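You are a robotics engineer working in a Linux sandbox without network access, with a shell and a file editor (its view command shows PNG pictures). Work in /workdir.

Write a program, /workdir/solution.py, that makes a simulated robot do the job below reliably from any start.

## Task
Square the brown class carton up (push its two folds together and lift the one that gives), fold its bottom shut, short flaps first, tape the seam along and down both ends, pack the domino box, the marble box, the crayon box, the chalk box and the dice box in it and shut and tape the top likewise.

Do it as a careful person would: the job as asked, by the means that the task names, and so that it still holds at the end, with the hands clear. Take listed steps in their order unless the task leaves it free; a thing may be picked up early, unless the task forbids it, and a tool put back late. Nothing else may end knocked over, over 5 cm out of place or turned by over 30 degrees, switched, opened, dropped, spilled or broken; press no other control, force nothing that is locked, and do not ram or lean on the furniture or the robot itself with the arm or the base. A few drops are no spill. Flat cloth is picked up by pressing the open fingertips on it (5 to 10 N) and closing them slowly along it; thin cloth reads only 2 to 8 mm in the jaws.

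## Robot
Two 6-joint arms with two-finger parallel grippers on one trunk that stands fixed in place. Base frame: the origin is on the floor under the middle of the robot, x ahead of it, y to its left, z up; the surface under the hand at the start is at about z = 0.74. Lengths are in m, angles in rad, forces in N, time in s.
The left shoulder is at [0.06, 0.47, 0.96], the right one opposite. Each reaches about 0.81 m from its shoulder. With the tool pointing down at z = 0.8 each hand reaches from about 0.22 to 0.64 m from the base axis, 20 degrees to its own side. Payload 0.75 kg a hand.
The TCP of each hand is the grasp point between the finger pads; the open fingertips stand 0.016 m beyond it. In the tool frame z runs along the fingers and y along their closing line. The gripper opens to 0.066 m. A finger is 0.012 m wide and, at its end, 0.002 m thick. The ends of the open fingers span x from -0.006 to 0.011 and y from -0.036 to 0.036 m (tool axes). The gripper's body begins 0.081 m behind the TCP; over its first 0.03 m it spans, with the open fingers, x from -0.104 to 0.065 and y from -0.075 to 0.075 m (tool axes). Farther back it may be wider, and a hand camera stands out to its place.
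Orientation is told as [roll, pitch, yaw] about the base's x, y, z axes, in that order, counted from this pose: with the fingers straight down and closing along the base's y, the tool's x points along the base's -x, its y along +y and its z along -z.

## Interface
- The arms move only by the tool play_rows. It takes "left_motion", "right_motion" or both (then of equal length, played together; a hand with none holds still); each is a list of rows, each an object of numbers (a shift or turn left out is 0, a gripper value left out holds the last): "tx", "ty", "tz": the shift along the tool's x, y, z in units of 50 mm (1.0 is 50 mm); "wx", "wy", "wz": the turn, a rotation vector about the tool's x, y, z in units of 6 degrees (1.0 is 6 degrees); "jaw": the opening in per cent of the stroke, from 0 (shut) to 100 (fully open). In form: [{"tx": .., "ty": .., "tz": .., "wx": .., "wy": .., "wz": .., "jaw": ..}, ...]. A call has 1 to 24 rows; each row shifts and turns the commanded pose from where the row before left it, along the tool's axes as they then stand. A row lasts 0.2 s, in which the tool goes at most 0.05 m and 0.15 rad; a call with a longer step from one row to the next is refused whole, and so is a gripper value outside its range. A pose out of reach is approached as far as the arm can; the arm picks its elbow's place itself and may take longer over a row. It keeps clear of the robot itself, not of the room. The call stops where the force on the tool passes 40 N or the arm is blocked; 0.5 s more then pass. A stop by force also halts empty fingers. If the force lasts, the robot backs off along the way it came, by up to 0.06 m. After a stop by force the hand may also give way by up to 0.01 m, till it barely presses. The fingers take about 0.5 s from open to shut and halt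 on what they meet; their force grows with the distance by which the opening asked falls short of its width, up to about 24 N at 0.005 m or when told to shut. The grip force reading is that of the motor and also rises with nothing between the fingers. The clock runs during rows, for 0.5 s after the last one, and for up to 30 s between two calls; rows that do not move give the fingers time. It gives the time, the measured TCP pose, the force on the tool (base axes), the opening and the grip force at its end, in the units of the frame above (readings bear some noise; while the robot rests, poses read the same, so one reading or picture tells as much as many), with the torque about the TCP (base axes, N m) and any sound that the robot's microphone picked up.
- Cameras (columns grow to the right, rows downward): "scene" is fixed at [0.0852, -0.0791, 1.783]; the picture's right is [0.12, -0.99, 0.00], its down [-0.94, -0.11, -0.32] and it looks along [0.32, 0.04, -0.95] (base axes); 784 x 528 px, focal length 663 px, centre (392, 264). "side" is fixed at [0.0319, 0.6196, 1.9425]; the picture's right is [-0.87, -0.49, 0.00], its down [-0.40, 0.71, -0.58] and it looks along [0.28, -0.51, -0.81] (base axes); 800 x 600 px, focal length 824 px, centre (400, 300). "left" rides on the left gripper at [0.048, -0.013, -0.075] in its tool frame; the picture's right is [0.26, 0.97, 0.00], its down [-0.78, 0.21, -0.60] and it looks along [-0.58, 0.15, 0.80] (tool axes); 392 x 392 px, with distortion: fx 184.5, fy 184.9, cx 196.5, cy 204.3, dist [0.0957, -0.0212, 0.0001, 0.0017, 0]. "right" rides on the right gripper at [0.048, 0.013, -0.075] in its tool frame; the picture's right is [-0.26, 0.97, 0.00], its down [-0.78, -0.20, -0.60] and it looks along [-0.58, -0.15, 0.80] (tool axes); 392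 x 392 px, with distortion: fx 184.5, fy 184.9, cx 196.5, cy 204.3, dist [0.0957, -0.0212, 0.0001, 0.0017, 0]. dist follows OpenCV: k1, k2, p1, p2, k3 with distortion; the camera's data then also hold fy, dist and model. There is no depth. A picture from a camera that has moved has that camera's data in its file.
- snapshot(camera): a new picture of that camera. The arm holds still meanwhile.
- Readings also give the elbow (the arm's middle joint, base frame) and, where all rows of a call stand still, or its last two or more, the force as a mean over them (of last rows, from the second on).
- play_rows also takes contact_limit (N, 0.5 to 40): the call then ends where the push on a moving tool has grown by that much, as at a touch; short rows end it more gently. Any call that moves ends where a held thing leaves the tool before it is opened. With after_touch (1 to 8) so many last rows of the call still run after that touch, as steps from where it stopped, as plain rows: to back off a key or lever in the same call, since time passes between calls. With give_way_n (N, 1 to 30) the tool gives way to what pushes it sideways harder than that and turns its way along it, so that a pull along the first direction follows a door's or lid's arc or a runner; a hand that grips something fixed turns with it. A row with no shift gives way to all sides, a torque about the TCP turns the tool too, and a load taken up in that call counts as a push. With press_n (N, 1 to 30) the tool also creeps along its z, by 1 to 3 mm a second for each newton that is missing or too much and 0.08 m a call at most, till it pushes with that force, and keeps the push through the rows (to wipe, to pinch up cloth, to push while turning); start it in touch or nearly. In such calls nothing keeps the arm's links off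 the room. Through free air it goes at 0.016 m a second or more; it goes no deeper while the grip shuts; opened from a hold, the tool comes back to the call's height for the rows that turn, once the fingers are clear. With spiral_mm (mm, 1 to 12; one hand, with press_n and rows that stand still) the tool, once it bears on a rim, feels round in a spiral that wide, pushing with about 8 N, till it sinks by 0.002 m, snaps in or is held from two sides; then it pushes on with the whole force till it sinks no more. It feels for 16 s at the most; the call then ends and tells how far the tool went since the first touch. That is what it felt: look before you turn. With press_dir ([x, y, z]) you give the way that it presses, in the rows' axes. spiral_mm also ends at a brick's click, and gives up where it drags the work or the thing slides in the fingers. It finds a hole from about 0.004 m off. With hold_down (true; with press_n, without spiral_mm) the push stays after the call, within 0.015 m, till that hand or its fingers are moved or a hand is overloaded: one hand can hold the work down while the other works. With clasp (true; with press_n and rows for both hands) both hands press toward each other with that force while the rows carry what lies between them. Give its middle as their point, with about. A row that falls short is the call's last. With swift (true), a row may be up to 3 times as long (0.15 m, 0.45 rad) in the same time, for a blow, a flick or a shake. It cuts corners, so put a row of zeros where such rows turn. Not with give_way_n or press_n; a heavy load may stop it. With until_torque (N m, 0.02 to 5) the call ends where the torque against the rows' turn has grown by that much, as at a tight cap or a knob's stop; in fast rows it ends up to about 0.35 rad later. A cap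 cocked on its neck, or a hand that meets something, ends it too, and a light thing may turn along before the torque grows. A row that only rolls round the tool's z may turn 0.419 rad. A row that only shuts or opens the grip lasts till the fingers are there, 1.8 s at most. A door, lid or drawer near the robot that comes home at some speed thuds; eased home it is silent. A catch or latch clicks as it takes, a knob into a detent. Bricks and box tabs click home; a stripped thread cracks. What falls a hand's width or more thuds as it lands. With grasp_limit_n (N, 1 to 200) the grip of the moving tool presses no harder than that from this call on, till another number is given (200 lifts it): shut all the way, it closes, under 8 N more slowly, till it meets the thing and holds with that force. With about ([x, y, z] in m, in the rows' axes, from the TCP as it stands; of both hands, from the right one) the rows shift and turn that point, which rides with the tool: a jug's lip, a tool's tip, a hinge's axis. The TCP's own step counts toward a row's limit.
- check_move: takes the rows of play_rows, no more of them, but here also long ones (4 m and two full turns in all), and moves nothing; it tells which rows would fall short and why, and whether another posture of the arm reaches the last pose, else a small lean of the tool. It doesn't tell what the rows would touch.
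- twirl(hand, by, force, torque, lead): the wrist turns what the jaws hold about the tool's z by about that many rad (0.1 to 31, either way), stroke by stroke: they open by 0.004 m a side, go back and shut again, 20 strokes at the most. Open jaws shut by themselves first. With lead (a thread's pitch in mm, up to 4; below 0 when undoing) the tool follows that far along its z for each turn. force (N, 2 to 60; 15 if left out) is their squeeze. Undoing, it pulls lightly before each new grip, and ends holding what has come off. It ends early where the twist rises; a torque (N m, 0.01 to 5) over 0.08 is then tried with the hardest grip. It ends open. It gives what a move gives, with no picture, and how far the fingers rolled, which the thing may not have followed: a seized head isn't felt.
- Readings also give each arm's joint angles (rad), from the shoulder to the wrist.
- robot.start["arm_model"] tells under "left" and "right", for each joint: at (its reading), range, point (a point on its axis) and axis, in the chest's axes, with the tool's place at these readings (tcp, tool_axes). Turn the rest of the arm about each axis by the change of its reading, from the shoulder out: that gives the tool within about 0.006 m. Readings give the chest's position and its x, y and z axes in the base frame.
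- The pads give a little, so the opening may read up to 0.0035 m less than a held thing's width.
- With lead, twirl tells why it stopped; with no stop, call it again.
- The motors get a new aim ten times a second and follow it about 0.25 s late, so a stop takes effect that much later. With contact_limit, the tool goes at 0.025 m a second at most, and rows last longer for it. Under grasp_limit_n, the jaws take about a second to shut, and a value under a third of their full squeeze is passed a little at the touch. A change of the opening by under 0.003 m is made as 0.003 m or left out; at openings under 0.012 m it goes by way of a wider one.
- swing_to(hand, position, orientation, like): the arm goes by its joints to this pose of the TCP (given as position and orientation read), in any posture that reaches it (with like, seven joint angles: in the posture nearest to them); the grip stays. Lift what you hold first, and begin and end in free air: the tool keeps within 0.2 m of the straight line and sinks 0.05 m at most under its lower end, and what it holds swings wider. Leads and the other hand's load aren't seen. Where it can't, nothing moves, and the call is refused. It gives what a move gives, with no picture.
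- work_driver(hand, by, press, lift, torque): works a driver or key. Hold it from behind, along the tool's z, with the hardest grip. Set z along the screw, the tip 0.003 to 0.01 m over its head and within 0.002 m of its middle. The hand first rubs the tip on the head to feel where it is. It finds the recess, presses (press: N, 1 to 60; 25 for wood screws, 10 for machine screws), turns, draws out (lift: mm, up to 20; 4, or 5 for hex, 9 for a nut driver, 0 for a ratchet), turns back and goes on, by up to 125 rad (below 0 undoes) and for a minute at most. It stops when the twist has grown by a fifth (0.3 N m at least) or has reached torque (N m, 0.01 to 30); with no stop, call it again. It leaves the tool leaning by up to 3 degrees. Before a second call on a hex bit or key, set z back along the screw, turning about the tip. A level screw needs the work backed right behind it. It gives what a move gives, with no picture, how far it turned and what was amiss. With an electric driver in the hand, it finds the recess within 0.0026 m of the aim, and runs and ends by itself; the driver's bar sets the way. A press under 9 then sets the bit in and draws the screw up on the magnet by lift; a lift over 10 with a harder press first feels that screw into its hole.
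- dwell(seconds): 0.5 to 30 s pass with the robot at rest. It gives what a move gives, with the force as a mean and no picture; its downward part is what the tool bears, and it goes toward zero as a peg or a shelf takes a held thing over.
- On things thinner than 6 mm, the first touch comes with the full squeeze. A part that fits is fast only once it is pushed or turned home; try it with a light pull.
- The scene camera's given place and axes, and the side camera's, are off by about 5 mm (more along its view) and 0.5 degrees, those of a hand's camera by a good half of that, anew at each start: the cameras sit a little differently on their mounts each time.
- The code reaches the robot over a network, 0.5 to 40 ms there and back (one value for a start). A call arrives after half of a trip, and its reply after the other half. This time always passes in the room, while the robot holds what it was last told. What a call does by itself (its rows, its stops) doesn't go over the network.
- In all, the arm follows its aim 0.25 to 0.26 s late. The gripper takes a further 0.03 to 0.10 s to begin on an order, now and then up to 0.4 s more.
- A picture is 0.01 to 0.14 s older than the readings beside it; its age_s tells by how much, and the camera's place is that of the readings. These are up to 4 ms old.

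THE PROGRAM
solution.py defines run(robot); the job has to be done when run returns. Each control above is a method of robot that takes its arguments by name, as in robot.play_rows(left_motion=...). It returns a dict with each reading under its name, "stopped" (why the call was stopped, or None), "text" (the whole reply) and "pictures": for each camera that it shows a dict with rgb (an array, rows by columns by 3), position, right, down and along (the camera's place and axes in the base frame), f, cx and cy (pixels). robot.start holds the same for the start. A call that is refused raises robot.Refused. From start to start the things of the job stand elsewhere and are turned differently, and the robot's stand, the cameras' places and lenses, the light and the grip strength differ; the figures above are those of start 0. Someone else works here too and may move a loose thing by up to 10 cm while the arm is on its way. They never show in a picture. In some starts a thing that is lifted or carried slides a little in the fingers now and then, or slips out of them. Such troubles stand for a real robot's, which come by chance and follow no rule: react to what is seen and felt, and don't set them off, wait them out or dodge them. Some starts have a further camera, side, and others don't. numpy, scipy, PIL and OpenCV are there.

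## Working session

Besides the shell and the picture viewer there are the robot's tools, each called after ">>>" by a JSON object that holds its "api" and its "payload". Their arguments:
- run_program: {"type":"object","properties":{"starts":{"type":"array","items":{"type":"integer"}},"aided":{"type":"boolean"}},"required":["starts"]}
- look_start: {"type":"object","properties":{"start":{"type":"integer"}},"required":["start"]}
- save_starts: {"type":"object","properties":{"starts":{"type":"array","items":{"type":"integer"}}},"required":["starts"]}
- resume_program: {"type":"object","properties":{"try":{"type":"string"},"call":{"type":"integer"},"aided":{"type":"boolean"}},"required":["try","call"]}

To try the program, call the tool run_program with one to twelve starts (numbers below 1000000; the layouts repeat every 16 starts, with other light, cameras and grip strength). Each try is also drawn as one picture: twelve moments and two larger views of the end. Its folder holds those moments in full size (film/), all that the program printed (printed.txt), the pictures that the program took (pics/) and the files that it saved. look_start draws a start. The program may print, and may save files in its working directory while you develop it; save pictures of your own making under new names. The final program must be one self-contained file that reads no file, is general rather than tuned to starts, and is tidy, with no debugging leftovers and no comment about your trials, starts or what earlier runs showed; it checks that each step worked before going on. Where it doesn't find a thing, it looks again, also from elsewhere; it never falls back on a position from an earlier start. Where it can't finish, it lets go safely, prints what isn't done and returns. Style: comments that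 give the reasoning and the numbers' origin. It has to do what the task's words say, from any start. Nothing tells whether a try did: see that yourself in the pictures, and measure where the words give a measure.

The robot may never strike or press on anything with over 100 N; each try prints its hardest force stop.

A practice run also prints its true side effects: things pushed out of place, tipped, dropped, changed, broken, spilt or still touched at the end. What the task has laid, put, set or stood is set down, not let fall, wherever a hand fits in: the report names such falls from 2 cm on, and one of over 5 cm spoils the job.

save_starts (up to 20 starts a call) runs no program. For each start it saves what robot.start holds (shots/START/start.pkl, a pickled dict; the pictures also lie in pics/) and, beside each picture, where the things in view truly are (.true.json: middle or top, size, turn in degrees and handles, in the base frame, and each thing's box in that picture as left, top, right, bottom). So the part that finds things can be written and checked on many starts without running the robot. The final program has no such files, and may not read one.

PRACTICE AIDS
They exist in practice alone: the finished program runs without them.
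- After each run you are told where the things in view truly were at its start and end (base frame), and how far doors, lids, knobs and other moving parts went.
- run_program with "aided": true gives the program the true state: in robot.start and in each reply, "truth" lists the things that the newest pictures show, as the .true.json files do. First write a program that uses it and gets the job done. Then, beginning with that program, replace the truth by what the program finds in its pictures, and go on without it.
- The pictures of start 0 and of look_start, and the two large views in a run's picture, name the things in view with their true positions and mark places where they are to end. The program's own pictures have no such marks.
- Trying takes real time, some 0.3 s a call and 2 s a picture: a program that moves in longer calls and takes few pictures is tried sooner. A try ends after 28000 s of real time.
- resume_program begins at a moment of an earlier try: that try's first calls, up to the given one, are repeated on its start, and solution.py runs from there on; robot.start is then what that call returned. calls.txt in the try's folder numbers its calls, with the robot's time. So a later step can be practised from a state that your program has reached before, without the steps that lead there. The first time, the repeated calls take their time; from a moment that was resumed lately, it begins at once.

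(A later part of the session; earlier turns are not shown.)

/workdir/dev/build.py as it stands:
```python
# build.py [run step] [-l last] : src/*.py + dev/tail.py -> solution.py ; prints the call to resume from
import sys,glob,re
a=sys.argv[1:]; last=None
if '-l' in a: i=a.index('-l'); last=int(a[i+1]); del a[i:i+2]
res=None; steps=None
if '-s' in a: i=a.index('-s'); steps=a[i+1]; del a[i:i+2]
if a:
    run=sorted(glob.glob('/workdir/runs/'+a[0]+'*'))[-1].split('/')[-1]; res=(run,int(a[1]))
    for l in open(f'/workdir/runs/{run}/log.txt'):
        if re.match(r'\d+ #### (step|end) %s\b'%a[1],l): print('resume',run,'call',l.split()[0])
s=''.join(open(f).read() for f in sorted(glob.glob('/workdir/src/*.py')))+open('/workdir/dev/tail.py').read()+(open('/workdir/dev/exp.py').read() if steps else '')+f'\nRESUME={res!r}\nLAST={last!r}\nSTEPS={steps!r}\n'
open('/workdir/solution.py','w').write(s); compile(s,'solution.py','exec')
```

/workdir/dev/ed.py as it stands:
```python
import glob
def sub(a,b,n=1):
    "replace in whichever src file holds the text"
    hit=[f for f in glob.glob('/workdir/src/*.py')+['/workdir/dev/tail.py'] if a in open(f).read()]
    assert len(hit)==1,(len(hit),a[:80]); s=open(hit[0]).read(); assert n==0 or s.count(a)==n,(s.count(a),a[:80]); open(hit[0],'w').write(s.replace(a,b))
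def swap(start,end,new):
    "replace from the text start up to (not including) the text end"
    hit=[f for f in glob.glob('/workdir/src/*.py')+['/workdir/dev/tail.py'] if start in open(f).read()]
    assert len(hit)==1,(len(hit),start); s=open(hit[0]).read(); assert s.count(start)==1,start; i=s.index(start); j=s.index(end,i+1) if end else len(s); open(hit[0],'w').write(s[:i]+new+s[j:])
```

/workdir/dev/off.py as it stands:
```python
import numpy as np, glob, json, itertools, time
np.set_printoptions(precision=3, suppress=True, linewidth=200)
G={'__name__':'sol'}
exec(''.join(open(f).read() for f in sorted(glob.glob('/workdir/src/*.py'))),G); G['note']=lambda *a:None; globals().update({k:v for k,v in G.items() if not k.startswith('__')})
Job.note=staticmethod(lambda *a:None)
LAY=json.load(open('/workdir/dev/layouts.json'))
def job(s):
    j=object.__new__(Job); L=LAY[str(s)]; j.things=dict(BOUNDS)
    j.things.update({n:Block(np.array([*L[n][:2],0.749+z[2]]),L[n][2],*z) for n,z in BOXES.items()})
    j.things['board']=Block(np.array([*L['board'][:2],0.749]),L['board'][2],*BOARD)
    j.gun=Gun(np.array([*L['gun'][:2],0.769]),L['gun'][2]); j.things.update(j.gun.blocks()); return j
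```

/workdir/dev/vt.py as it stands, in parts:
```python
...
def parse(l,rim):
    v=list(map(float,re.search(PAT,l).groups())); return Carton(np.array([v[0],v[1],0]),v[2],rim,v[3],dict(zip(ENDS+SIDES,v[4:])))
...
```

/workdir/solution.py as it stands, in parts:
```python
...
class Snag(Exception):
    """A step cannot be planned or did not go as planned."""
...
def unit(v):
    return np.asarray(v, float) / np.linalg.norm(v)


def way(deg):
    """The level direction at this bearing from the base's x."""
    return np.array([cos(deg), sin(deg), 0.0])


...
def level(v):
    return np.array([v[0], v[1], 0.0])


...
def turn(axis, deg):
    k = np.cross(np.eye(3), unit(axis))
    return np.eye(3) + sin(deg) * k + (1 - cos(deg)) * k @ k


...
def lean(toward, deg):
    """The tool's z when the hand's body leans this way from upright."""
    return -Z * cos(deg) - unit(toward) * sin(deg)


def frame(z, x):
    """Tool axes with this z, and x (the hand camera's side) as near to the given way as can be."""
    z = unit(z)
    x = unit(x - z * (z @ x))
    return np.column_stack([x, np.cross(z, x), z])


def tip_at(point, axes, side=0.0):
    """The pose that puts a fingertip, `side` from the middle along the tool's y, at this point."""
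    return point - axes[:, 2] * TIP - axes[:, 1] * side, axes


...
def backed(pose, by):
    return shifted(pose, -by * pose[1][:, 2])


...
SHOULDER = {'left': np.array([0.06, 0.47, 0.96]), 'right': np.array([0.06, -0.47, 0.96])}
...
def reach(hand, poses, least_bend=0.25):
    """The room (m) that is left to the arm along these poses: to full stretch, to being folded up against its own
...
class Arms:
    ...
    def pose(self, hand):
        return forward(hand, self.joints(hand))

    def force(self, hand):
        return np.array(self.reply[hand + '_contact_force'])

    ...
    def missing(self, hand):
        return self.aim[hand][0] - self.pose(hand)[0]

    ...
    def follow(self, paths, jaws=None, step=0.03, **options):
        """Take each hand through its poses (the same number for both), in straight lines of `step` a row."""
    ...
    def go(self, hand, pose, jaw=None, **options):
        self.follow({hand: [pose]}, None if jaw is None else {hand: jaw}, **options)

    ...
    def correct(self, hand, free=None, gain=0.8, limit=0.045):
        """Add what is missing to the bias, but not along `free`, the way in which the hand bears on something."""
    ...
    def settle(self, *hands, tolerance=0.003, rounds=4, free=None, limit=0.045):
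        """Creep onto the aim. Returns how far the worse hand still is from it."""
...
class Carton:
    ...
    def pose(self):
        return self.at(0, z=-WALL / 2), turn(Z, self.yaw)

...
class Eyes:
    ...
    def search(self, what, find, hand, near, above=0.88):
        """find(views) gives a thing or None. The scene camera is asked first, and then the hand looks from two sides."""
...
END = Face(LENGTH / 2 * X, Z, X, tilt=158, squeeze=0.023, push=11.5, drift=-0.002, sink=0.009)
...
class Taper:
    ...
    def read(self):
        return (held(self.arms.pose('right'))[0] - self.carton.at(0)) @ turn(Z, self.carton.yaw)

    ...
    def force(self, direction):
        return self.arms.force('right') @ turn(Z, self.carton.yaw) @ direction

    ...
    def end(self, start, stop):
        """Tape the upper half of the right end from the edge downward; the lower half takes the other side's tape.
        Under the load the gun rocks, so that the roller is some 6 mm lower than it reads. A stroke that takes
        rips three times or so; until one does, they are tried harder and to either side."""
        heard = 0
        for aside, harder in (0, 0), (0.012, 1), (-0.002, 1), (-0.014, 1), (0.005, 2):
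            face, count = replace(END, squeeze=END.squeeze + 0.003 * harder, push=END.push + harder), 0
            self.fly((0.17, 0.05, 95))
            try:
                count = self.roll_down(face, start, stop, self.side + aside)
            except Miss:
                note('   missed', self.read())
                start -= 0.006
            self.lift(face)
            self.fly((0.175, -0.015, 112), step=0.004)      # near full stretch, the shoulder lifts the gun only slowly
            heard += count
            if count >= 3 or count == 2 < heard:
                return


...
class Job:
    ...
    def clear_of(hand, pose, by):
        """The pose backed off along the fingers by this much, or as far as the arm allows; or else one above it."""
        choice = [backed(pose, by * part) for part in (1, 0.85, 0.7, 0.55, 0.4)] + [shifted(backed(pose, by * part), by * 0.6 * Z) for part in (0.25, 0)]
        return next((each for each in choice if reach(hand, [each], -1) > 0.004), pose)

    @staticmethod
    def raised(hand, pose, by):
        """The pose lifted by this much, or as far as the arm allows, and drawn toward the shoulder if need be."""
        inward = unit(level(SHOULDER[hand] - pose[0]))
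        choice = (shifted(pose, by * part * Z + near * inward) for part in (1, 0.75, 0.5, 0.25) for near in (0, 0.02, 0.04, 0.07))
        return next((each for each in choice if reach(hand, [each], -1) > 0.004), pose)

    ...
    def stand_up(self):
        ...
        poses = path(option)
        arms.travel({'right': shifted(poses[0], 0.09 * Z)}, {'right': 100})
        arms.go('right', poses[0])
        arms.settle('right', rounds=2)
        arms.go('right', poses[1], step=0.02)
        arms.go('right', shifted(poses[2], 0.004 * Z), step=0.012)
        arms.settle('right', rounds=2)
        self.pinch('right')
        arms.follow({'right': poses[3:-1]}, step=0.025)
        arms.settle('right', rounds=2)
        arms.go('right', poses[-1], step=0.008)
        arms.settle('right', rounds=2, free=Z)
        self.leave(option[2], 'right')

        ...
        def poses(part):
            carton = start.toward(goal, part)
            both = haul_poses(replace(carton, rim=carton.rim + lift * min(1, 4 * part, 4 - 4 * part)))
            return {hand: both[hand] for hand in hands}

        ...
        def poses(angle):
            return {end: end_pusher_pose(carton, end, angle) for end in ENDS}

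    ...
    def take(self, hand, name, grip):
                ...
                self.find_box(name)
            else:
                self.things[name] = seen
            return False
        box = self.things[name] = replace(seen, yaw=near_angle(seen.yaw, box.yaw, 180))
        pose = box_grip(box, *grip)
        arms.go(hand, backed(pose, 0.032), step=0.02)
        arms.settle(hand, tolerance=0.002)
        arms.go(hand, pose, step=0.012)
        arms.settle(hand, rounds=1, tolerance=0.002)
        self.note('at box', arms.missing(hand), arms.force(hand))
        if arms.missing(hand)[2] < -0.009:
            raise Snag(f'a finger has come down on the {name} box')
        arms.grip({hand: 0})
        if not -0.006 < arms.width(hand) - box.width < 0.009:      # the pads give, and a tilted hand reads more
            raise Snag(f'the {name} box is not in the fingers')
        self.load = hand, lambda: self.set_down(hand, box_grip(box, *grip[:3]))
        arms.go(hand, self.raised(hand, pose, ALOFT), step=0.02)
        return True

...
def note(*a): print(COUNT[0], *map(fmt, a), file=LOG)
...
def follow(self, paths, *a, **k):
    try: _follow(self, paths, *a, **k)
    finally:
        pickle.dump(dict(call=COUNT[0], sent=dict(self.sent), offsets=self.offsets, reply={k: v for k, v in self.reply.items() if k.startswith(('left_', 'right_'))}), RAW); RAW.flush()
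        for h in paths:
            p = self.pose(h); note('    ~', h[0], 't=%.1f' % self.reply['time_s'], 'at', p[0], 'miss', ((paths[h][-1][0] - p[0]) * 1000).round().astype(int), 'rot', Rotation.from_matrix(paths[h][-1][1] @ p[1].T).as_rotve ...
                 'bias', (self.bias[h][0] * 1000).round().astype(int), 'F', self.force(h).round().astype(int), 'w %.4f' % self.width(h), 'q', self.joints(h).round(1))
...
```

```bash
cd /workdir; cat > /tmp/e1.py <<'E'
exec(open('/workdir/dev/ed.py').read())
sub('''        arms.go(hand, pose, step=0.012)
        arms.settle(hand, rounds=1, tolerance=0.002)
        self.note('at box',''','''        arms.go(hand, pose, step=0.012)
        for _ in range(2):
            if arms.force(hand)[2] > 6 and arms.missing(hand)[2] < -0.008:      # the arm has strayed, and a finger is on the box
                arms.correct(hand, free=Z)
                arms.follow({hand: [backed(pose, 0.032), pose]}, step=0.012)
        arms.settle(hand, rounds=1, tolerance=0.002)
        self.note('at box',''')
swap('''        """The pose lifted by this much, or as far as the arm allows, and drawn toward the shoulder if need be."""''','''        return next((each for each in choice if reach(hand, [each], -1) > 0.004), pose)

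    def arrive''','''        """The pose lifted by this much, or as far as the arm allows. If need be, the hand leans toward its shoulder
        as it rises, or is drawn that way."""
        inward = unit(level(SHOULDER[hand] - pose[0]))
        choice = ((pose[0] + by * part * Z + near * inward, turn(np.cross(Z, inward), by * pitch) @ pose[1])
                  for part in (1, 0.75, 0.5, 0.25) for near in (0, 0.02, 0.04, 0.07) for pitch in (0, 50, 100, 150))
''')
sub('''        arms.follow({'right': poses[3:-1]}, step=0.025)
        arms.settle('right', rounds=2)
''','''        arms.follow({'right': poses[3:-1]}, step=0.025)
        if arms.force('right')[2] > 15:
            raise Snag('the carton has caught on the table')
        arms.settle('right', rounds=2)
''')
swap('''        Under the load the gun rocks, so that''','''            face, count = replace(END''','''        A stroke that takes rips three times or so; until one does, they are tried harder and to either side."""
        heard = 0
        for aside, harder in (0, 0), (0.011, 1), (-0.008, 1), (0.003, 2):
''')
E
python3 /tmp/e1.py; python3 dev/build.py; python3 - <<'E'
exec(open('/workdir/dev/off.py').read())
p=tip_at(np.array([0.278,0.111,0.75]),frame(lean(np.array([-.3,-.9,0]),16),X))
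r=Job.raised('right',p,0.15); print(r[0],-p[1][:,2],-r[1][:,2])
E
cat > dev/final.py <<'E'
# final.py : src/*.py without the development hooks -> solution.py
import glob,re,ast
s=''.join(open(f).read() for f in sorted(glob.glob('/workdir/src/*.py')))
lines=s.split('\n'); drop=set()
def hook(n):
    return isinstance(n,ast.Expr) and isinstance(n.value,ast.Call) and ast.unparse(n.value.func) in ('note','probe','self.note','self.check')
for n in ast.walk(ast.parse(s)):
    if hook(n) or isinstance(n,ast.If) and all(map(hook,n.body)) and not n.orelse: drop|=set(range(n.lineno-1,n.end_lineno))
s='\n'.join(l for i,l in enumerate(lines) if i not in drop).rstrip()+'\n'
compile(s,'solution.py','exec'); assert not re.search(r'\b(note|probe|check|trail|truth)\(',s)
open('/workdir/solution.py','w').write(s); open('/workdir/dev/final_solution.py','w').write(s); print(len(s.split('\n')),'lines')
E
python3 dev/final.py; python3 -m pyflakes solution.py 2>&1 | head; python3 dev/build.py
```

```text
[0.277 0.107 0.915] [-0.087 -0.261  0.961] [-0.087 -0.261  0.961]
2352 lines
python3.13: No module named pyflakes
```

>>> {"api": "run_program", "payload": {"starts": [19,20,21,24,26,27,29,30], "aided": true}}

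```text
start 19: the program ran to its end; ended at 532 s after 375 calls; force stops 0; side effects: none; picture: runs/115_start19/film.png
truly, at the start (base frame, m): brown class carton middle [0.429, -0.06, 0.742], turned -119.0 degrees; domino box middle [0.53, 0.341, 0.767], turned 161.0 degrees; brown class carton inside top [0.39, -0.038, 0.828], turned -119.0 degrees; marble box middle [0.662, 0.316, 0.768], turned 154.0 degrees; crayon box middle [0.597, 0.159, 0.763], turned 156.0 degrees; chalk box middle [0.493, 0.248, 0.762], turned 163.0 degrees; dice box middle [0.627, 0.239, 0.765], turned 160.0 degrees; brown class carton back bottom flap middle [0.263, -0.162, 0.752], turned to 0.0 degrees (shut 90.0, open 0.0); brown class carton front bottom flap middle [0.347, -0.014, 0.742], turned to 0.0 degrees (shut 90.0, open 0.0); brown class carton left bottom flap middle [0.367, 0.014, 0.749], turned to 0.0 degrees (shut 90.0, open 0.0); goods board middle [0.565, 0.262, 0.744], turned 68.0 degrees; brown class carton back wall middle [0.345, -0.208, 0.752], turned to 178.0 degrees (shut 90.0, open 0.0); brown class carton left wall middle [0.446, -0.03, 0.749], turned to 2.0 degrees (shut 90.0, open 0.0); brown class carton right bottom flap middle [0.25, -0.195, 0.745], turned to -0.0 degrees (shut 90.0, open 0.0); brown class carton right wall middle [0.328, -0.239, 0.745], turned to 2.0 degrees (shut 90.0, open 0.0); brown class carton back top flap middle [0.427, -0.254, 0.752], turned to 0.0 degrees (shut 90.0, open 0.0)
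truly, at the end (base frame, m): domino box middle [0.53, 0.341, 0.767], turned 161.0 degrees; brown class carton inside top [0.419, 0.024, 0.828], turned -109.0 degrees; marble box middle [0.662, 0.316, 0.768], turned 154.0 degrees; crayon box middle [0.597, 0.159, 0.763], turned 156.0 degrees; chalk box middle [0.493, 0.248, 0.762], turned 163.0 degrees; dice box middle [0.627, 0.239, 0.765], turned 160.0 degrees
truly, parts that move: brown class carton back bottom flap turns from 90 (shut) to 0 (open) degrees: 0 at the start, 0 to 0.7 on the way, 0.4 at the end; brown class carton front bottom flap turns from 90 (shut) to 0 (open) degrees: 0 at the start, 0 to 0.2 on the way, 0.1 at the end; brown class carton left bottom flap turns from 90 (shut) to 0 (open) degrees: 0 at the start, 0 to 0.3 on the way, 0.2 at the end; brown class carton back wall turns from 90 (shut) to 0 (open) degrees: 178 at the start, 178 to 178 on the way, 178 at the end; brown class carton left wall turns from 90 (shut) to 0 (open) degrees: 2 at the start, 2 to 2 on the way, 2 at the end; brown class carton right bottom flap turns from 90 (shut) to 0 (open) degrees: -0 at the start, -0.4 to 0.1 on the way, -0 at the end; brown class carton right wall turns from 90 (shut) to 0 (open) degrees: 2 at the start, 2 to 2 on the way, 2 at the end; brown class carton back top flap turns from 90 (shut) to 0 (open) degrees: 0 at the start, 0 to 0.5 on the way, 0.4 at the end
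Trying to square the carton up: the fingers have climbed onto the fold.
Trying to square the carton up: the carton rises without opening.
Trying to square the carton up: the carton rises without opening.
Trying to square the carton up: the carton rises without opening.
Trying to square the carton up: the carton rises without opening.
Trying to square the carton up: the carton rises without opening.
failed 1 Snag('given up')

start 20: the program ran to its end; ended at 1861 s after 1116 calls; force stops 0; side effects: none; picture: runs/115_start20/film.png
truly, at the start (base frame, m): brown class carton middle [0.433, -0.124, 0.742], turned -82.0 degrees; domino box middle [0.551, 0.311, 0.767], turned 123.0 degrees; brown class carton inside top [0.389, -0.131, 0.828], turned -82.0 degrees; marble box middle [0.641, 0.21, 0.768], turned 116.0 degrees; crayon box middle [0.493, 0.126, 0.763], turned 118.0 degrees; chalk box middle [0.465, 0.26, 0.762], turned 125.0 degrees; dice box middle [0.566, 0.171, 0.765], turned 122.0 degrees; brown class carton left bottom flap middle [0.339, -0.102, 0.749], turned to 0.0 degrees (shut 90.0, open 0.0); brown class carton front bottom flap middle [0.34, -0.137, 0.742], turned to 0.0 degrees (shut 90.0, open 0.0); brown class carton left wall middle [0.428, -0.089, 0.749], turned to 2.0 degrees (shut 90.0, open 0.0); brown class carton back bottom flap middle [0.364, -0.306, 0.752], turned to 0.0 degrees (shut 90.0, open 0.0); brown class carton left top flap middle [0.517, -0.077, 0.749], turned to 0.0 degrees (shut 90.0, open 0.0); brown class carton front top flap middle [0.526, -0.111, 0.742], turned to 0.0 degrees (shut 90.0, open 0.0); brown class carton back wall middle [0.457, -0.292, 0.752], turned to 178.0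 degrees (shut 90.0, open 0.0); brown class carton right bottom flap middle [0.373, -0.34, 0.745], turned to -0.0 degrees (shut 90.0, open 0.0); brown class carton right wall middle [0.462, -0.327, 0.745], turned to 2.0 degrees (shut 90.0, open 0.0)
truly, at the end (base frame, m): brown class carton middle [0.428, -0.101, 0.792], turned -46.0 degrees; dice box middle [0.303, -0.157, 0.791], turned 134.0 degrees
truly, parts that move: brown class carton left bottom flap turns from 90 (shut) to 0 (open) degrees: 0 at the start, -4.5 to 126.1 on the way, 89.7 at the end; brown class carton front bottom flap turns from 90 (shut) to 0 (open) degrees: 0 at the start, -28.6 to 90.3 on the way, 90 at the end; brown class carton left wall turns from 90 (shut) to 0 (open) degrees: 2 at the start, 2 to 135 on the way, 91.8 at the end; brown class carton back bottom flap turns from 90 (shut) to 0 (open) degrees: 0 at the start, -29.1 to 90.3 on the way, 90 at the end; brown class carton left top flap turns from 90 (shut) to 0 (open) degrees: 0 at the start, -1.4 to 108 on the way, 89.9 at the end; brown class carton front top flap turns from 90 (shut) to 0 (open) degrees: 0 at the start, -25.7 to 90.3 on the way, 90.2 at the end; brown class carton back wall turns from 90 (shut) to 0 (open) degrees: 178 at the start, 45 to 178 on the way, 88.2 at the end; brown class carton right bottom flap turns from 90 (shut) to 0 (open) degrees: -0 at the start, -0.7 to 116.3 on the way, 89.7 at the end

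start 21: the program ran to its end; ended at 320 s after 213 calls; force stops 0; side effects: none; picture: runs/115_start21/film.png
truly, at the start (base frame, m): brown class carton middle [0.368, -0.253, 0.742], turned -68.0 degrees; domino box middle [0.436, 0.147, 0.767], turned -155.0 degrees; brown class carton inside top [0.327, -0.27, 0.828], turned -68.0 degrees; marble box middle [0.549, 0.22, 0.768], turned -162.0 degrees; crayon box middle [0.61, 0.061, 0.763], turned -160.0 degrees; chalk box middle [0.473, 0.054, 0.762], turned -153.0 degrees; dice box middle [0.576, 0.14, 0.765], turned -156.0 degrees; brown class carton back wall middle [0.432, -0.411, 0.752], turned to 178.0 degrees (shut 90.0, open 0.0); brown class carton back top flap middle [0.519, -0.375, 0.752], turned to 0.0 degrees (shut 90.0, open 0.0); brown class carton right top flap middle [0.529, -0.409, 0.745], turned to -0.0 degrees (shut 90.0, open 0.0); brown class carton right wall middle [0.446, -0.443, 0.745], turned to 2.0 degrees (shut 90.0, open 0.0); brown class carton front top flap middle [0.455, -0.218, 0.742], turned to 0.0 degrees (shut 90.0, open 0.0); brown class carton back bottom flap middle [0.345, -0.446, 0.752], turned to 0.0 degrees (shut 90.0, open 0.0); brown class carton left top flap middle [0.438, -0.187, 0.749], turned to 0.0 degrees (shut 90.0, open 0.0); brown class carton left wall middle [0.355, -0.221, 0.749], turned to 2.0 degrees (shut 90.0, open 0.0); brown class carton right bottom flap middle [0.362, -0.477, 0.745], turned to -0.0 degrees (shut 90.0, open 0.0)
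truly, at the end (base frame, m): domino box middle [0.436, 0.147, 0.767], turned -155.0 degrees; brown class carton inside top [0.372, -0.185, 0.828], turned -79.0 degrees; marble box middle [0.549, 0.22, 0.768], turned -162.0 degrees; crayon box middle [0.61, 0.061, 0.763], turned -160.0 degrees; chalk box middle [0.473, 0.054, 0.762], turned -153.0 degrees; dice box middle [0.576, 0.14, 0.765], turned -156.0 degrees
truly, parts that move: brown class carton back wall turns from 90 (shut) to 0 (open) degrees: 178 at the start, 178 to 178 on the way, 178 at the end; brown class carton back top flap turns from 90 (shut) to 0 (open) degrees: 0 at the start, 0 to 0 on the way, 0 at the end; brown class carton right top flap turns from 90 (shut) to 0 (open) degrees: -0 at the start, -0 to -0 on the way, 0 at the end; brown class carton right wall turns from 90 (shut) to 0 (open) degrees: 2 at the start, 2 to 2 on the way, 2 at the end; brown class carton front top flap turns from 90 (shut) to 0 (open) degrees: 0 at the start, 0 to 0.1 on the way, 0.1 at the end; brown class carton back bottom flap turns from 90 (shut) to 0 (open) degrees: 0 at the start, 0 to 0 on the way, 0 at the end; brown class carton left top flap turns from 90 (shut) to 0 (open) degrees: 0 at the start, 0 to 0 on the way, 0 at the end; brown class carton left wall turns from 90 (shut) to 0 (open) degrees: 2 at the start, 2 to 2 on the way, 2 at the end
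Trying to square the carton up: nothing was felt under the hand.
Trying to square the carton up: nothing was felt under the hand.
Trying to square the carton up: nothing was felt under the hand.
Trying to square the carton up: nothing was felt under the hand.
Trying to square the carton up: nothing was felt under the hand.
Trying to square the carton up: nothing was felt under the hand.
failed 1 Snag('given up')

start 24: the program ran to its end; ended at 2118 s after 1257 calls; force stops 0; side effects: none; picture: runs/115_start24/film.png
truly, at the start (base frame, m): brown class carton middle [0.438, -0.16, 0.742], turned -100.0 degrees; domino box middle [0.448, 0.252, 0.767], turned 175.0 degrees; brown class carton inside top [0.394, -0.152, 0.828], turned -100.0 degrees; marble box middle [0.583, 0.259, 0.768], turned 168.0 degrees; crayon box middle [0.556, 0.091, 0.763], turned 170.0 degrees; chalk box middle [0.434, 0.153, 0.762], turned 177.0 degrees; dice box middle [0.567, 0.176, 0.765], turned 174.0 degrees; brown class carton front bottom flap middle [0.345, -0.144, 0.742], turned to 0.0 degrees (shut 90.0, open 0.0); brown class carton left bottom flap middle [0.355, -0.11, 0.749], turned to 0.0 degrees (shut 90.0, open 0.0); brown class carton back bottom flap middle [0.316, -0.311, 0.752], turned to 0.0 degrees (shut 90.0, open 0.0); brown class carton left wall middle [0.444, -0.125, 0.749], turned to 2.0 degrees (shut 90.0, open 0.0); brown class carton back wall middle [0.409, -0.327, 0.752], turned to 178.0 degrees (shut 90.0, open 0.0); brown class carton right bottom flap middle [0.314, -0.347, 0.745], turned to -0.0 degrees (shut 90.0, open 0.0); brown class carton right wall middle [0.403, -0.362, 0.745], turned to 2.0 degrees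 (shut 90.0, open 0.0); brown class carton front top flap middle [0.53, -0.176, 0.742], turned to 0.0 degrees (shut 90.0, open 0.0); brown class carton left top flap middle [0.533, -0.141, 0.749], turned to 0.0 degrees (shut 90.0, open 0.0)
truly, at the end (base frame, m): brown class carton middle [0.431, -0.098, 0.792], turned -47.0 degrees; dice box middle [0.305, -0.156, 0.791], turned 135.0 degrees
truly, parts that move: brown class carton front bottom flap turns from 90 (shut) to 0 (open) degrees: 0 at the start, -29.4 to 90.3 on the way, 90 at the end; brown class carton left bottom flap turns from 90 (shut) to 0 (open) degrees: 0 at the start, -0.6 to 126.2 on the way, 89.7 at the end; brown class carton back bottom flap turns from 90 (shut) to 0 (open) degrees: 0 at the start, -28.5 to 90.3 on the way, 90 at the end; brown class carton left wall turns from 90 (shut) to 0 (open) degrees: 2 at the start, 2 to 135 on the way, 90.2 at the end; brown class carton back wall turns from 90 (shut) to 0 (open) degrees: 178 at the start, 45 to 178 on the way, 89.8 at the end; brown class carton right bottom flap turns from 90 (shut) to 0 (open) degrees: -0 at the start, -1.7 to 117.2 on the way, 89.7 at the end; brown class carton right wall turns from 90 (shut) to 0 (open) degrees: 2 at the start, 2 to 135 on the way, 90.2 at the end; brown class carton front top flap turns from 90 (shut) to 0 (open) degrees: 0 at the start, -24.1 to 90.3 on the way, 90.3 at the end
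Trying to square the carton up: the carton rises without opening.
Trying to square the carton up: the carton rises without opening.
Trying to square the carton up: the carton rises without opening.
Trying to pack the crayon box: the crayon box is not in the fingers.

start 26: the program ran to its end; ended at 1037 s after 605 calls; force stops 0; side effects: none; picture: runs/115_start26/film.png
truly, at the start (base frame, m): brown class carton middle [0.469, -0.203, 0.742], turned -63.0 degrees; domino box middle [0.53, 0.037, 0.767], turned -16.0 degrees; brown class carton inside top [0.43, -0.223, 0.828], turned -63.0 degrees; marble box middle [0.397, 0.056, 0.768], turned -23.0 degrees; crayon box middle [0.454, 0.216, 0.763], turned -21.0 degrees; chalk box middle [0.563, 0.132, 0.762], turned -14.0 degrees; dice box middle [0.428, 0.134, 0.765], turned -17.0 degrees; brown class carton left bottom flap middle [0.373, -0.212, 0.749], turned to 0.0 degrees (shut 90.0, open 0.0); goods board middle [0.491, 0.114, 0.744], turned -109.0 degrees; brown class carton front bottom flap middle [0.386, -0.246, 0.742], turned to 0.0 degrees (shut 90.0, open 0.0); brown class carton left wall middle [0.454, -0.172, 0.749], turned to 2.0 degrees (shut 90.0, open 0.0); brown class carton left top flap middle [0.534, -0.131, 0.749], turned to 0.0 degrees (shut 90.0, open 0.0); brown class carton back bottom flap middle [0.462, -0.397, 0.752], turned to 0.0 degrees (shut 90.0, open 0.0); brown class carton front top flap middle [0.553, -0.161, 0.742], turned to 0.0 degrees (shut 90.0, open 0.0); brown class carton back wall middle [0.546, -0.355, 0.752], turned to 178.0 degrees (shut 90.0, open 0.0); brown class carton right bottom flap middle [0.482, -0.427, 0.745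], turned to -0.0 degrees (shut 90.0, open 0.0)
truly, at the end (base frame, m): brown class carton middle [0.43, -0.11, 0.876], turned 131.0 degrees; domino box middle [0.533, 0.042, 0.767], turned -15.0 degrees; brown class carton inside top [0.365, -0.167, 0.921], turned 131.0 degrees; marble box middle [0.4, 0.059, 0.768], turned -22.0 degrees; crayon box middle [0.454, 0.219, 0.763], turned -20.0 degrees; chalk box middle [0.564, 0.137, 0.762], turned -13.0 degrees; dice box middle [0.429, 0.137, 0.765], turned -16.0 degrees; blue tape gun middle [0.433, -0.652, 0.767], turned 146.0 degrees
truly, parts that move: brown class carton left bottom flap turns from 90 (shut) to 0 (open) degrees: 0 at the start, -1.7 to 126.7 on the way, 89.9 at the end; brown class carton front bottom flap turns from 90 (shut) to 0 (open) degrees: 0 at the start, -23.7 to 90.3 on the way, 90.1 at the end; brown class carton left wall turns from 90 (shut) to 0 (open) degrees: 2 at the start, 2 to 135 on the way, 87.8 at the end; brown class carton left top flap turns from 90 (shut) to 0 (open) degrees: 0 at the start, -1.3 to 0.1 on the way, -0.7 at the end; brown class carton back bottom flap turns from 90 (shut) to 0 (open) degrees: 0 at the start, -29.3 to 90.3 on the way, 90.1 at the end; brown class carton front top flap turns from 90 (shut) to 0 (open) degrees: 0 at the start, -1.2 to 2.3 on the way, -0.2 at the end; brown class carton back wall turns from 90 (shut) to 0 (open) degrees: 178 at the start, 45 to 178 on the way, 92.2 at the end; brown class carton right bottom flap turns from 90 (shut) to 0 (open) degrees: -0 at the start, -3 to 118.9 on the way, 89.9 at the end
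Trying to shut the bottom and tape one half of it: the carton has slid from under the left hand.
Trying to tape the other half of the bottom: stopped in row 7 (right hand): the held thing left the tool; the commanded pose is now the measured one.
Trying to tape the other half of the bottom: stopped in row 6 (right hand): the held thing left the tool; the commanded pose is now the measured one.
Trying to tape the other half of the bottom: the tape gun is not to be seen.
Trying to tape the other half of the bottom: the tape gun is not to be seen.
Trying to tape the other half of the bottom: the tape gun is not to be seen.
Trying to tape the other half of the bottom: the tape gun is not to be seen.
failed 6 Snag('given up')

start 27: the program ran to its end; ended at 2175 s after 1310 calls; force stops 0; side effects: none; picture: runs/115_start27/film.png
truly, at the start (base frame, m): brown class carton middle [0.43, -0.121, 0.742], turned -102.0 degrees; domino box middle [0.586, 0.092, 0.767], turned -6.0 degrees; brown class carton inside top [0.386, -0.111, 0.828], turned -102.0 degrees; marble box middle [0.452, 0.086, 0.768], turned -13.0 degrees; crayon box middle [0.479, 0.254, 0.763], turned -11.0 degrees; chalk box middle [0.601, 0.191, 0.762], turned -4.0 degrees; dice box middle [0.468, 0.168, 0.765], turned -7.0 degrees; brown class carton left bottom flap middle [0.35, -0.067, 0.749], turned to 0.0 degrees (shut 90.0, open 0.0); brown class carton front bottom flap middle [0.338, -0.101, 0.742], turned to 0.0 degrees (shut 90.0, open 0.0); brown class carton left wall middle [0.437, -0.087, 0.749], turned to 2.0 degrees (shut 90.0, open 0.0); brown class carton back bottom flap middle [0.302, -0.267, 0.752], turned to 0.0 degrees (shut 90.0, open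 0.0); brown class carton back wall middle [0.394, -0.287, 0.752], turned to 178.0 degrees (shut 90.0, open 0.0); brown class carton left top flap middle [0.525, -0.106, 0.749], turned to 0.0 degrees (shut 90.0, open 0.0); brown class carton front top flap middle [0.522, -0.141, 0.742], turned to 0.0 degrees (shut 90.0, open 0.0); brown class carton back top flap middle [0.485, -0.307, 0.752], turned to 0.0 degrees (shut 90.0, open 0.0); goods board middle [0.534, 0.16, 0.744], turned -99.0 degrees
truly, at the end (base frame, m): brown class carton middle [0.425, -0.106, 0.792], turned -47.0 degrees; dice box middle [0.3, -0.153, 0.791], turned -48.0 degrees
truly, parts that move: brown class carton left bottom flap turns from 90 (shut) to 0 (open) degrees: 0 at the start, -0.9 to 126 on the way, 89.7 at the end; brown class carton front bottom flap turns from 90 (shut) to 0 (open) degrees: 0 at the start, -27.4 to 90.3 on the way, 90 at the end; brown class carton left wall turns from 90 (shut) to 0 (open) degrees: 2 at the start, 2 to 135 on the way, 91.9 at the end; brown class carton back bottom flap turns from 90 (shut) to 0 (open) degrees: 0 at the start, -28.9 to 90.3 on the way, 90 at the end; brown class carton back wall turns from 90 (shut) to 0 (open) degrees: 178 at the start, 45 to 178 on the way, 88.1 at the end; brown class carton left top flap turns from 90 (shut) to 0 (open) degrees: 0 at the start, -1.8 to 108.1 on the way, 90 at the end; brown class carton front top flap turns from 90 (shut) to 0 (open) degrees: 0 at the start, -22.3 to 90.3 on the way, 90.3 at the end; brown class carton back top flap turns from 90 (shut) to 0 (open) degrees: 0 at the start, -29.9 to 90.3 on the way, 90.3 at the end
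Trying to square the carton up: the fingers have climbed onto the fold.
Trying to square the carton up: the carton rises without opening.
Trying to pack the chalk box: the chalk box is not in the fingers.

start 29: the program ran to its end; ended at 2064 s after 1264 calls; force stops 0; side effects: none; picture: runs/115_start29/film.png
truly, at the start (base frame, m): brown class carton middle [0.411, -0.039, 0.742], turned -62.0 degrees; domino box middle [0.381, 0.269, 0.767], turned -96.0 degrees; brown class carton inside top [0.372, -0.059, 0.828], turned -62.0 degrees; marble box middle [0.376, 0.404, 0.768], turned -103.0 degrees; crayon box middle [0.543, 0.375, 0.763], turned -101.0 degrees; chalk box middle [0.48, 0.254, 0.762], turned -94.0 degrees; dice box middle [0.458, 0.387, 0.765], turned -97.0 degrees; goods board middle [0.45, 0.321, 0.744], turned 171.0 degrees; brown class carton left bottom flap middle [0.315, -0.049, 0.749], turned to 0.0 degrees (shut 90.0, open 0.0); brown class carton front bottom flap middle [0.328, -0.082, 0.742], turned to 0.0 degrees (shut 90.0, open 0.0); brown class carton left wall middle [0.395, -0.008, 0.749], turned to 2.0 degrees (shut 90.0, open 0.0); brown class carton left top flap middle [0.475, 0.034, 0.749], turned to 0.0 degrees (shut 90.0, open 0.0); brown class carton back bottom flap middle [0.406, -0.233, 0.752], turned to 0.0 degrees (shut 90.0, open 0.0); brown class carton front top flap middle [0.494, 0.005, 0.742], turned to 0.0 degrees (shut 90.0, open 0.0); brown class carton back wall middle [0.49, -0.189, 0.752], turned to 178.0 degrees (shut 90.0, open 0.0); brown class carton back top flap middle [0.573, -0.146, 0.752], turned to 0.0 degrees (shut 90.0, open 0.0)
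truly, at the end (base frame, m): brown class carton middle [0.438, -0.101, 0.792], turned -48.0 degrees; dice box middle [0.308, -0.155, 0.791], turned -48.0 degrees
truly, parts that move: brown class carton left bottom flap turns from 90 (shut) to 0 (open) degrees: 0 at the start, -3.5 to 125.2 on the way, 89.7 at the end; brown class carton front bottom flap turns from 90 (shut) to 0 (open) degrees: 0 at the start, -24.2 to 90.3 on the way, 90 at the end; brown class carton left wall turns from 90 (shut) to 0 (open) degrees: 2 at the start, 2 to 135 on the way, 88.4 at the end; brown class carton left top flap turns from 90 (shut) to 0 (open) degrees: 0 at the start, -1.1 to 109.1 on the way, 89.9 at the end; brown class carton back bottom flap turns from 90 (shut) to 0 (open) degrees: 0 at the start, -30.3 to 90.3 on the way, 90 at the end; brown class carton front top flap turns from 90 (shut) to 0 (open) degrees: 0 at the start, -24 to 90.3 on the way, 90.2 at the end; brown class carton back wall turns from 90 (shut) to 0 (open) degrees: 178 at the start, 45 to 178 on the way, 91.6 at the end; brown class carton back top flap turns from 90 (shut) to 0 (open) degrees: 0 at the start, -28.3 to 90.3 on the way, 90.2 at the end
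Trying to shut the top and tape one half of it: the tape does not reach down the end.

start 30: the program ran to its end; ended at 2280 s after 1438 calls; force stops 0; side effects: none; picture: runs/115_start30/film.png
truly, at the start (base frame, m): brown class carton middle [0.386, -0.141, 0.742], turned -107.0 degrees; domino box middle [0.382, 0.201, 0.767], turned -174.0 degrees; brown class carton inside top [0.344, -0.128, 0.828], turned -107.0 degrees; marble box middle [0.513, 0.234, 0.768], turned 179.0 degrees; crayon box middle [0.52, 0.064, 0.763], turned -179.0 degrees; chalk box middle [0.388, 0.101, 0.762], turned -172.0 degrees; dice box middle [0.513, 0.15, 0.765], turned -175.0 degrees; brown class carton back top flap middle [0.426, -0.331, 0.752], turned to 0.0 degrees (shut 90.0, open 0.0); brown class carton back wall middle [0.336, -0.303, 0.752], turned to 178.0 degrees (shut 90.0, open 0.0); brown class carton front top flap middle [0.476, -0.168, 0.742], turned to 0.0 degrees (shut 90.0, open 0.0); brown class carton left top flap middle [0.482, -0.134, 0.749], turned to 0.0 degrees (shut 90.0, open 0.0); brown class carton left wall middle [0.396, -0.107, 0.749], turned to 2.0 degrees (shut 90.0, open 0.0); brown class carton right top flap middle [0.412, -0.363, 0.745], turned to -0.0 degrees (shut 90.0, open 0.0); brown class carton right wall middle [0.326, -0.337, 0.745], turned to 2.0 degrees (shut 90.0, open 0.0); brown class carton back bottom flap middle [0.246, -0.275, 0.752], turned to 0.0 degrees (shut 90.0, open 0.0); brown class carton front bottom flap middle [0.296, -0.113, 0.742], turned to 0.0 degrees (shut 90.0, open 0.0)
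truly, at the end (base frame, m): brown class carton middle [0.432, -0.096, 0.792], turned -46.0 degrees; dice box middle [0.306, -0.143, 0.791], turned 135.0 degrees; blue tape gun middle [0.398, -0.536, 0.769], turned -13.0 degrees
truly, parts that move: brown class carton back top flap turns from 90 (shut) to 0 (open) degrees: 0 at the start, -30.1 to 90.3 on the way, 90.2 at the end; brown class carton back wall turns from 90 (shut) to 0 (open) degrees: 178 at the start, 45 to 178 on the way, 90 at the end; brown class carton front top flap turns from 90 (shut) to 0 (open) degrees: 0 at the start, -25 to 90.3 on the way, 90.2 at the end; brown class carton left top flap turns from 90 (shut) to 0 (open) degrees: 0 at the start, -0.6 to 108.8 on the way, 90 at the end; brown class carton left wall turns from 90 (shut) to 0 (open) degrees: 2 at the start, 2 to 135 on the way, 90 at the end; brown class carton right top flap turns from 90 (shut) to 0 (open) degrees: -0 at the start, -0.3 to 122.3 on the way, 90 at the end; brown class carton right wall turns from 90 (shut) to 0 (open) degrees: 2 at the start, 2 to 135 on the way, 90 at the end; brown class carton back bottom flap turns from 90 (shut) to 0 (open) degrees: 0 at the start, -30.5 to 90.3 on the way, 90 at the end
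Trying to square the carton up: the carton rises without opening.
Trying to shut the bottom and tape one half of it: stopped in row 17 (right hand): the held thing left the tool; the commanded pose is now the measured one.
```

```bash
cd /workdir; grep -v "~" runs/115_start19/log.txt | awk '$1>=40' | grep -vE " push | gun | box " | cut -c1-170 | head -50
```

```text
42 blank [   0.432   -0.063 -119.5  ] 0.981
42 calibrated B(0.436,-0.062 y-119.4 c0) 0.419 [-0.265 -0.607  0.172  1.688 -2.556 -0.216] [-0.518 -0.748  0.369  0.046 -1.666 -5.511] [ 51.035 -15.109 -74.535] [ 50.552 
43 blank [   0.436   -0.063 -119.5  ] 0.994
43 board [ 0.578  0.262 68.25 ] 0.928
43 #### step 1 square the carton up t=92
43 blank [   0.436   -0.063 -119.5  ] 0.994
43 slide B(0.436,-0.063 y-119.5 c0) B(0.455,-0.010 y-105.0 c0) -0.016 0.024
52 pressed [-0.    -0.    -0.008] [-6.6 -7.4 23.8]
58 fit B(0.464,-0.020 y-114.5 c6) 0.974 0.014
58 blank [   0.464   -0.023 -114.125] 0.997
58 slide B(0.464,-0.023 y-114.1 c0) B(0.455,-0.010 y-105.0 c0) 0.006 0.024
67 pressed [-0.    -0.    -0.008] [-4.4 -4.2 15.5]
73 fit B(0.464,-0.019 y-114.0 c5) 0.978 0.013
73 blank [   0.463   -0.023 -113.75 ] 0.997
73 slide B(0.463,-0.023 y-113.8 c0) B(0.455,-0.010 y-105.0 c0) 0.006 0.024
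82 pressed [-0.    -0.    -0.008] [-4.1 -5.  14.4]
88 fit B(0.464,-0.017 y-113.0 c5) 0.980 0.014
88 blank [   0.461   -0.018 -112.25 ] 0.996
88 slide B(0.461,-0.018 y-112.2 c0) B(0.455,-0.010 y-105.0 c0) 0.010 0.024
98 pressed [-0.    -0.    -0.008] [-5.1 -6.3 17.7]
106 fit B(0.465,-0.026 y-113.8 c1) 0.988 0.020
106 blank [   0.464   -0.025 -113.25 ] 0.997
114 down [0.505 0.11  0.759] [-2.1  2.6  4.2] [ 0.338 -0.316  0.761] [-3.6 -1.9  8.8]
125 SNAG square the carton up the fingers have climbed onto the fold push_folds:1535 < square:1559
126 == snag t=213 B(0.464,-0.008 y-113.9 c2) l miss [-2 -2 -2] F [-4  5 12] w 0.0000 r miss [ 2 14  2] F [ -6 -13  11] w 0.0660
136 fit B(0.468,-0.023 y-113.6 c1) 0.989 0.020
136 blank [   0.466   -0.023 -113.25 ] 0.998
136 slide B(0.466,-0.023 y-113.2 c0) B(0.455,-0.010 y-105.0 c0) 0.009 0.024
146 pressed [-0.    -0.    -0.008] [-5.  -5.7 17.7]
152 fit B(0.466,-0.024 y-113.0 c1) 0.988 0.020
152 blank [   0.464   -0.023 -112.875] 0.997
152 slide B(0.464,-0.023 y-112.9 c0) B(0.455,-0.010 y-105.0 c0) 0.010 0.024
160 pressed [-0.    -0.    -0.008] [-6.2 -7.2 20.9]
166 fit B(0.464,-0.014 y-111.0 c6) 0.975 0.015
166 blank [   0.461   -0.016 -110.   ] 0.997
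166 slide B(0.461,-0.016 y-110.0 c0) B(0.455,-0.010 y-105.0 c0) 0.018 0.024
175 down [0.495 0.119 0.759] [-4.4  3.4  8.2] [ 0.352 -0.314  0.761] [-3.3 -3.4 10.4]
195 SNAG square the carton up the carton rises without opening square:1576
196 == snag t=311 B(0.467,0.012 y-111.5 c2) l miss [ -9 -12  -4] F [ 0  8 11] w 0.0000 r miss [  4  -7 -26] F [ 0 -1  0] w 0.0660
206 fit B(0.473,-0.008 y-111.5 c1) 0.987 0.021
206 blank [   0.47    -0.008 -110.625] 0.996
206 slide B(0.470,-0.008 y-110.6 c0) B(0.455,-0.010 y-105.0 c0) 0.014 0.024
214 down [0.505 0.129 0.758] [-2.1  3.2  6. ] [ 0.357 -0.304  0.761] [-3.  -1.9  7.8]
234 SNAG square the carton up the carton rises without opening square:1576
235 == snag t=357 B(0.477,0.021 y-113.1 c2) l miss [-11 -13  -2] F [2 7 9] w 0.0000 r miss [  6  -8 -26] F [ 1 -3  1] w 0.0660
245 fit B(0.479,0.003 y-112.9 c6) 0.976 0.013
245 blank [   0.477    0.001 -112.125] 0.996
245 slide B(0.477,0.001 y-112.1 c0) B(0.455,-0.010 y-105.0 c0) 0.005 0.024
253 pressed [-0.    -0.    -0.008] [-3.8 -6.3 17.9]
259 fit B(0.449,-0.014 y-105.8 c1) 0.988 0.020
```

```bash
cd /workdir; grep -v "~" runs/115_start21/log.txt | awk '$1>=40' | grep -vE " push | gun | box " | cut -c1-170 | head -16; grep "~" runs/115_start21/log.txt | awk '$1>=66 && $1<=90' | cut -c1-150
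```

```text
43 pressed [-0.   -0.   -0.01] [-10.8  -5.4  33.5]
51 fit B(0.417,-0.184 y-80.0 c1) 0.990 0.020
51 blank [  0.415  -0.183 -79.5  ] 0.994
51 slide B(0.415,-0.183 y-79.5 c0) B(0.425,-0.190 y-80.0 c0) 0.015 0.020
68 SNAG square the carton up nothing was felt under the hand touch_down:344 < square:1555
69 == snag t=130 B(0.416,-0.174 y-79.4 c2) l miss [ 1 -2  2] F [-2  3  1] w 0.0000 r miss [ 0 -1 -2] F [-5  0  8] w 0.0655
79 fit B(0.417,-0.183 y-79.9 c3) 0.982 0.019
79 blank [  0.415  -0.183 -79.5  ] 0.994
79 slide B(0.415,-0.183 y-79.5 c0) B(0.425,-0.190 y-80.0 c0) 0.015 0.020
95 SNAG square the carton up nothing was felt under the hand touch_down:344 < square:1555
96 == snag t=165 B(0.416,-0.174 y-79.4 c2) l miss [ 1 -2  4] F [-3  2  2] w 0.0000 r miss [ 0 -2 -2] F [-3 -1  7] w 0.0655
106 fit B(0.417,-0.183 y-79.9 c3) 0.982 0.019
106 blank [  0.415  -0.183 -79.5  ] 0.995
106 slide B(0.415,-0.183 y-79.5 c0) B(0.425,-0.190 y-80.0 c0) 0.015 0.020
122 SNAG square the carton up nothing was felt under the hand touch_down:344 < square:1555
123 == snag t=200 B(0.416,-0.174 y-79.4 c2) l miss [ 2 -3  4] F [-2  3  1] w 0.0000 r miss [-1  0 -2] F [0 0 7] w 0.0659
66     ~ l t=129.1 at [ 0.388 -0.044  0.736] miss [ 1 -2  3] rot [-1  0  0] bias [ 0  3 -6] F [-2  2  0] w 0.0000 q [1.  1.  1.1 0.2 0.8 1. ]
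67     ~ l t=129.8 at [ 0.389 -0.044  0.734] miss [ 1 -1  2] rot [0 0 0] bias [ 0  3 -6] F [-2  2  1] w 0.0000 q [1.  1.  1.1 0.2 0.8 1. ]
68     ~ l t=130.5 at [ 0.389 -0.044  0.731] miss [ 1 -2  2] rot [0 0 0] bias [ 0  3 -6] F [-2  3  1] w 0.0000 q [1.  1.  1.1 0.2 0.8 1. ]
70     ~ r t=131.2 at [ 0.472 -0.494  0.762] miss [1 0 0] rot [0 0 0] bias [0 0 0] F [ 0 -1  1] w 0.0659 q [-0.2  0.6  1.8  0.3  0.9 -2.2]
71     ~ r t=132.0 at [ 0.472 -0.494  0.762] miss [1 0 0] rot [0 0 0] bias [0 0 0] F [-1  0 -1] w 0.0659 q [-0.2  0.6  1.8  0.3  0.9 -2.2]
72     ~ r t=133.5 at [ 0.47  -0.498  0.813] miss [ 3 -4  8] rot [-1 -1  0] bias [0 0 0] F [ 1  0 -1] w 0.0659 q [-0.2  0.5  1.7  0.3  1.  -2.1]
73     ~ r t=135.6 at [ 0.472 -0.498  1.041] miss [-2  1  9] rot [ 0 -1  0] bias [0 0 0] F [-1  0 -1] w 0.0659 q [-0.2  0.3  1.3  0.3  1.7 -1.9]
74     ~ l t=136.3 at [ 0.389 -0.045  0.731] miss [0 0 0] rot [0 0 0] bias [0 0 0] F [-1  2  0] w 0.0000 q [1.  1.  1.1 0.2 0.8 1. ]
75     ~ l t=137.2 at [ 0.39  -0.044  0.731] miss [ 0 -1  0] rot [0 0 0] bias [0 0 0] F [0 2 0] w 0.0121 q [1.  1.  1.1 0.2 0.8 1. ]
76     ~ l t=138.5 at [ 0.387 -0.034  0.778] miss [ 1  0 11] rot [0 0 0] bias [0 0 0] F [ 2 -3 -2] w 0.0121 q [0.9 0.9 1.1 0.2 0.8 1. ]
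77     ~ l t=140.8 at [ 0.386 -0.034  1.036] miss [ 1  0 14] rot [-1 -1  0] bias [0 0 0] F [ 0 -1 -1] w 0.0121 q [0.9 0.5 1.  0.2 1.1 1.1]
78     ~ l t=145.8 at [0.22  0.552 1.118] miss [ 0 -2  2] rot [1 1 0] bias [0 0 0] F [1 0 1] w 0.0659 q [-0.5 -0.6  1.9  0.   1.8 -0.5]
78     ~ r t=145.8 at [ 0.222 -0.621  1.12 ] miss [-2  1  0] rot [-1  0  0] bias [0 0 0] F [ 1 -1  1] w 0.0659 q [-0.8 -0.4  1.8  0.   1.8 -0.8]
80     ~ l t=153.7 at [ 0.388 -0.044  0.847] miss [ 2 -2 -2] rot [0 0 0] bias [0 0 0] F [-2  3  1] w 0.0000 q [1.  0.8 1.  0.2 1.  1.1]
80     ~ r t=153.7 at [ 0.47  -0.494  0.848] miss [ 2 -1 -2] rot [0 0 0] bias [0 0 0] F [-2  0  1] w 0.0659 q [-0.2  0.4  1.7  0.3  1.1 -2.1]
81     ~ l t=154.8 at [ 0.39  -0.047  0.783] miss [-1  2 -8] rot [0 0 0] bias [0 0 0] F [0 0 1] w 0.0000 q [1.  0.9 1.1 0.2 0.8 1. ]
81     ~ r t=154.8 at [ 0.476 -0.494  0.781] miss [-3 -1 -5] rot [0 1 0] bias [0 0 0] F [ 0 -1  0] w 0.0659 q [-0.2  0.6  1.8  0.3  0.9 -2.1]
82     ~ l t=155.5 at [ 0.389 -0.047  0.777] miss [ 0  1 -2] rot [0 0 0] bias [-1  1 -6] F [0 0 1] w 0.0000 q [1.  0.9 1.1 0.2 0.8 1. ]
82     ~ r t=155.5 at [ 0.473 -0.494  0.776] miss [ 0 -1  0] rot [0 0 0] bias [-2 -1 -4] F [0 0 2] w 0.0659 q [-0.2  0.6  1.8  0.3  0.9 -2.1]
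83     ~ l t=156.4 at [ 0.389 -0.047  0.77 ] miss [ 1  1 -1] rot [0 0 0] bias [-1  1 -6] F [-1  1  1] w 0.0000 q [1.  0.9 1.1 0.2 0.8 1. ]
83     ~ r t=156.4 at [ 0.473 -0.494  0.771] miss [ 0 -1 -1] rot [0 0 0] bias [-2 -1 -4] F [0 0 1] w 0.0659 q [-0.2  0.6  1.8  0.3  0.9 -2.1]
84     ~ l t=157.2 at [ 0.389 -0.046  0.767] miss [ 0  0 -1] rot [0 0 0] bias [-1  1 -6] F [-1  1  1] w 0.0000 q [1.  1.  1.1 0.2 0.8 1. ]
84     ~ r t=157.2 at [ 0.473 -0.494  0.768] miss [-1 -1 -1] rot [0 0 0] bias [-2 -1 -4] F [1 0 2] w 0.0659 q [-0.2  0.6  1.8  0.3  0.9 -2.2]
85     ~ l t=157.9 at [ 0.39  -0.047  0.764] miss [0 1 0] rot [0 0 0] bias [-1  1 -6] F [0 0 1] w 0.0000 q [1.  1.  1.1 0.2 0.8 1. ]
85     ~ r t=157.9 at [ 0.473 -0.494  0.765] miss [ 0 -1 -1] rot [0 0 0] bias [-2 -1 -4] F [0 0 1] w 0.0659 q [-0.2  0.6  1.8  0.3  0.9 -2.2]
86     ~ l t=158.7 at [ 0.389 -0.046  0.761] miss [ 0  0 -1] rot [0 0 0] bias [-1  1 -6] F [0 0 0] w 0.0000 q [1.  1.  1.1 0.2 0.8 1. ]
86     ~ r t=158.7 at [ 0.472 -0.493  0.763] miss [ 0 -2 -2] rot [0 0 0] bias [-2 -1 -4] F [-1 -1  5] w 0.0655 q [-0.2  0.6  1.8  0.3  0.9 -2.2]
87     ~ l t=159.4 at [ 0.39  -0.045  0.757] miss [-1  0  0] rot [0 0 0] bias [-1  1 -6] F [-1  1  0] w 0.0000 q [1.  1.  1.1 0.2 0.8 1. ]
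88     ~ l t=160.1 at [ 0.39  -0.045  0.754] miss [-1 -1  0] rot [0 0 0] bias [-1  1 -6] F [-1  1  1] w 0.0000 q [1.  1.  1.1 0.2 0.8 1. ]
89     ~ l t=160.8 at [ 0.39  -0.044  0.749] miss [ 0 -2  2] rot [0 0 0] bias [-1  1 -6] F [-1  2  1] w 0.0000 q [1.  1.  1.1 0.2 0.8 1. ]
90     ~ l t=161.6 at [ 0.39  -0.044  0.746] miss [ 0 -2  2] rot [0 0 0] bias [-1  1 -6] F [-1  2  1] w 0.0000 q [1.  1.  1.1 0.2 0.8 1. ]
```

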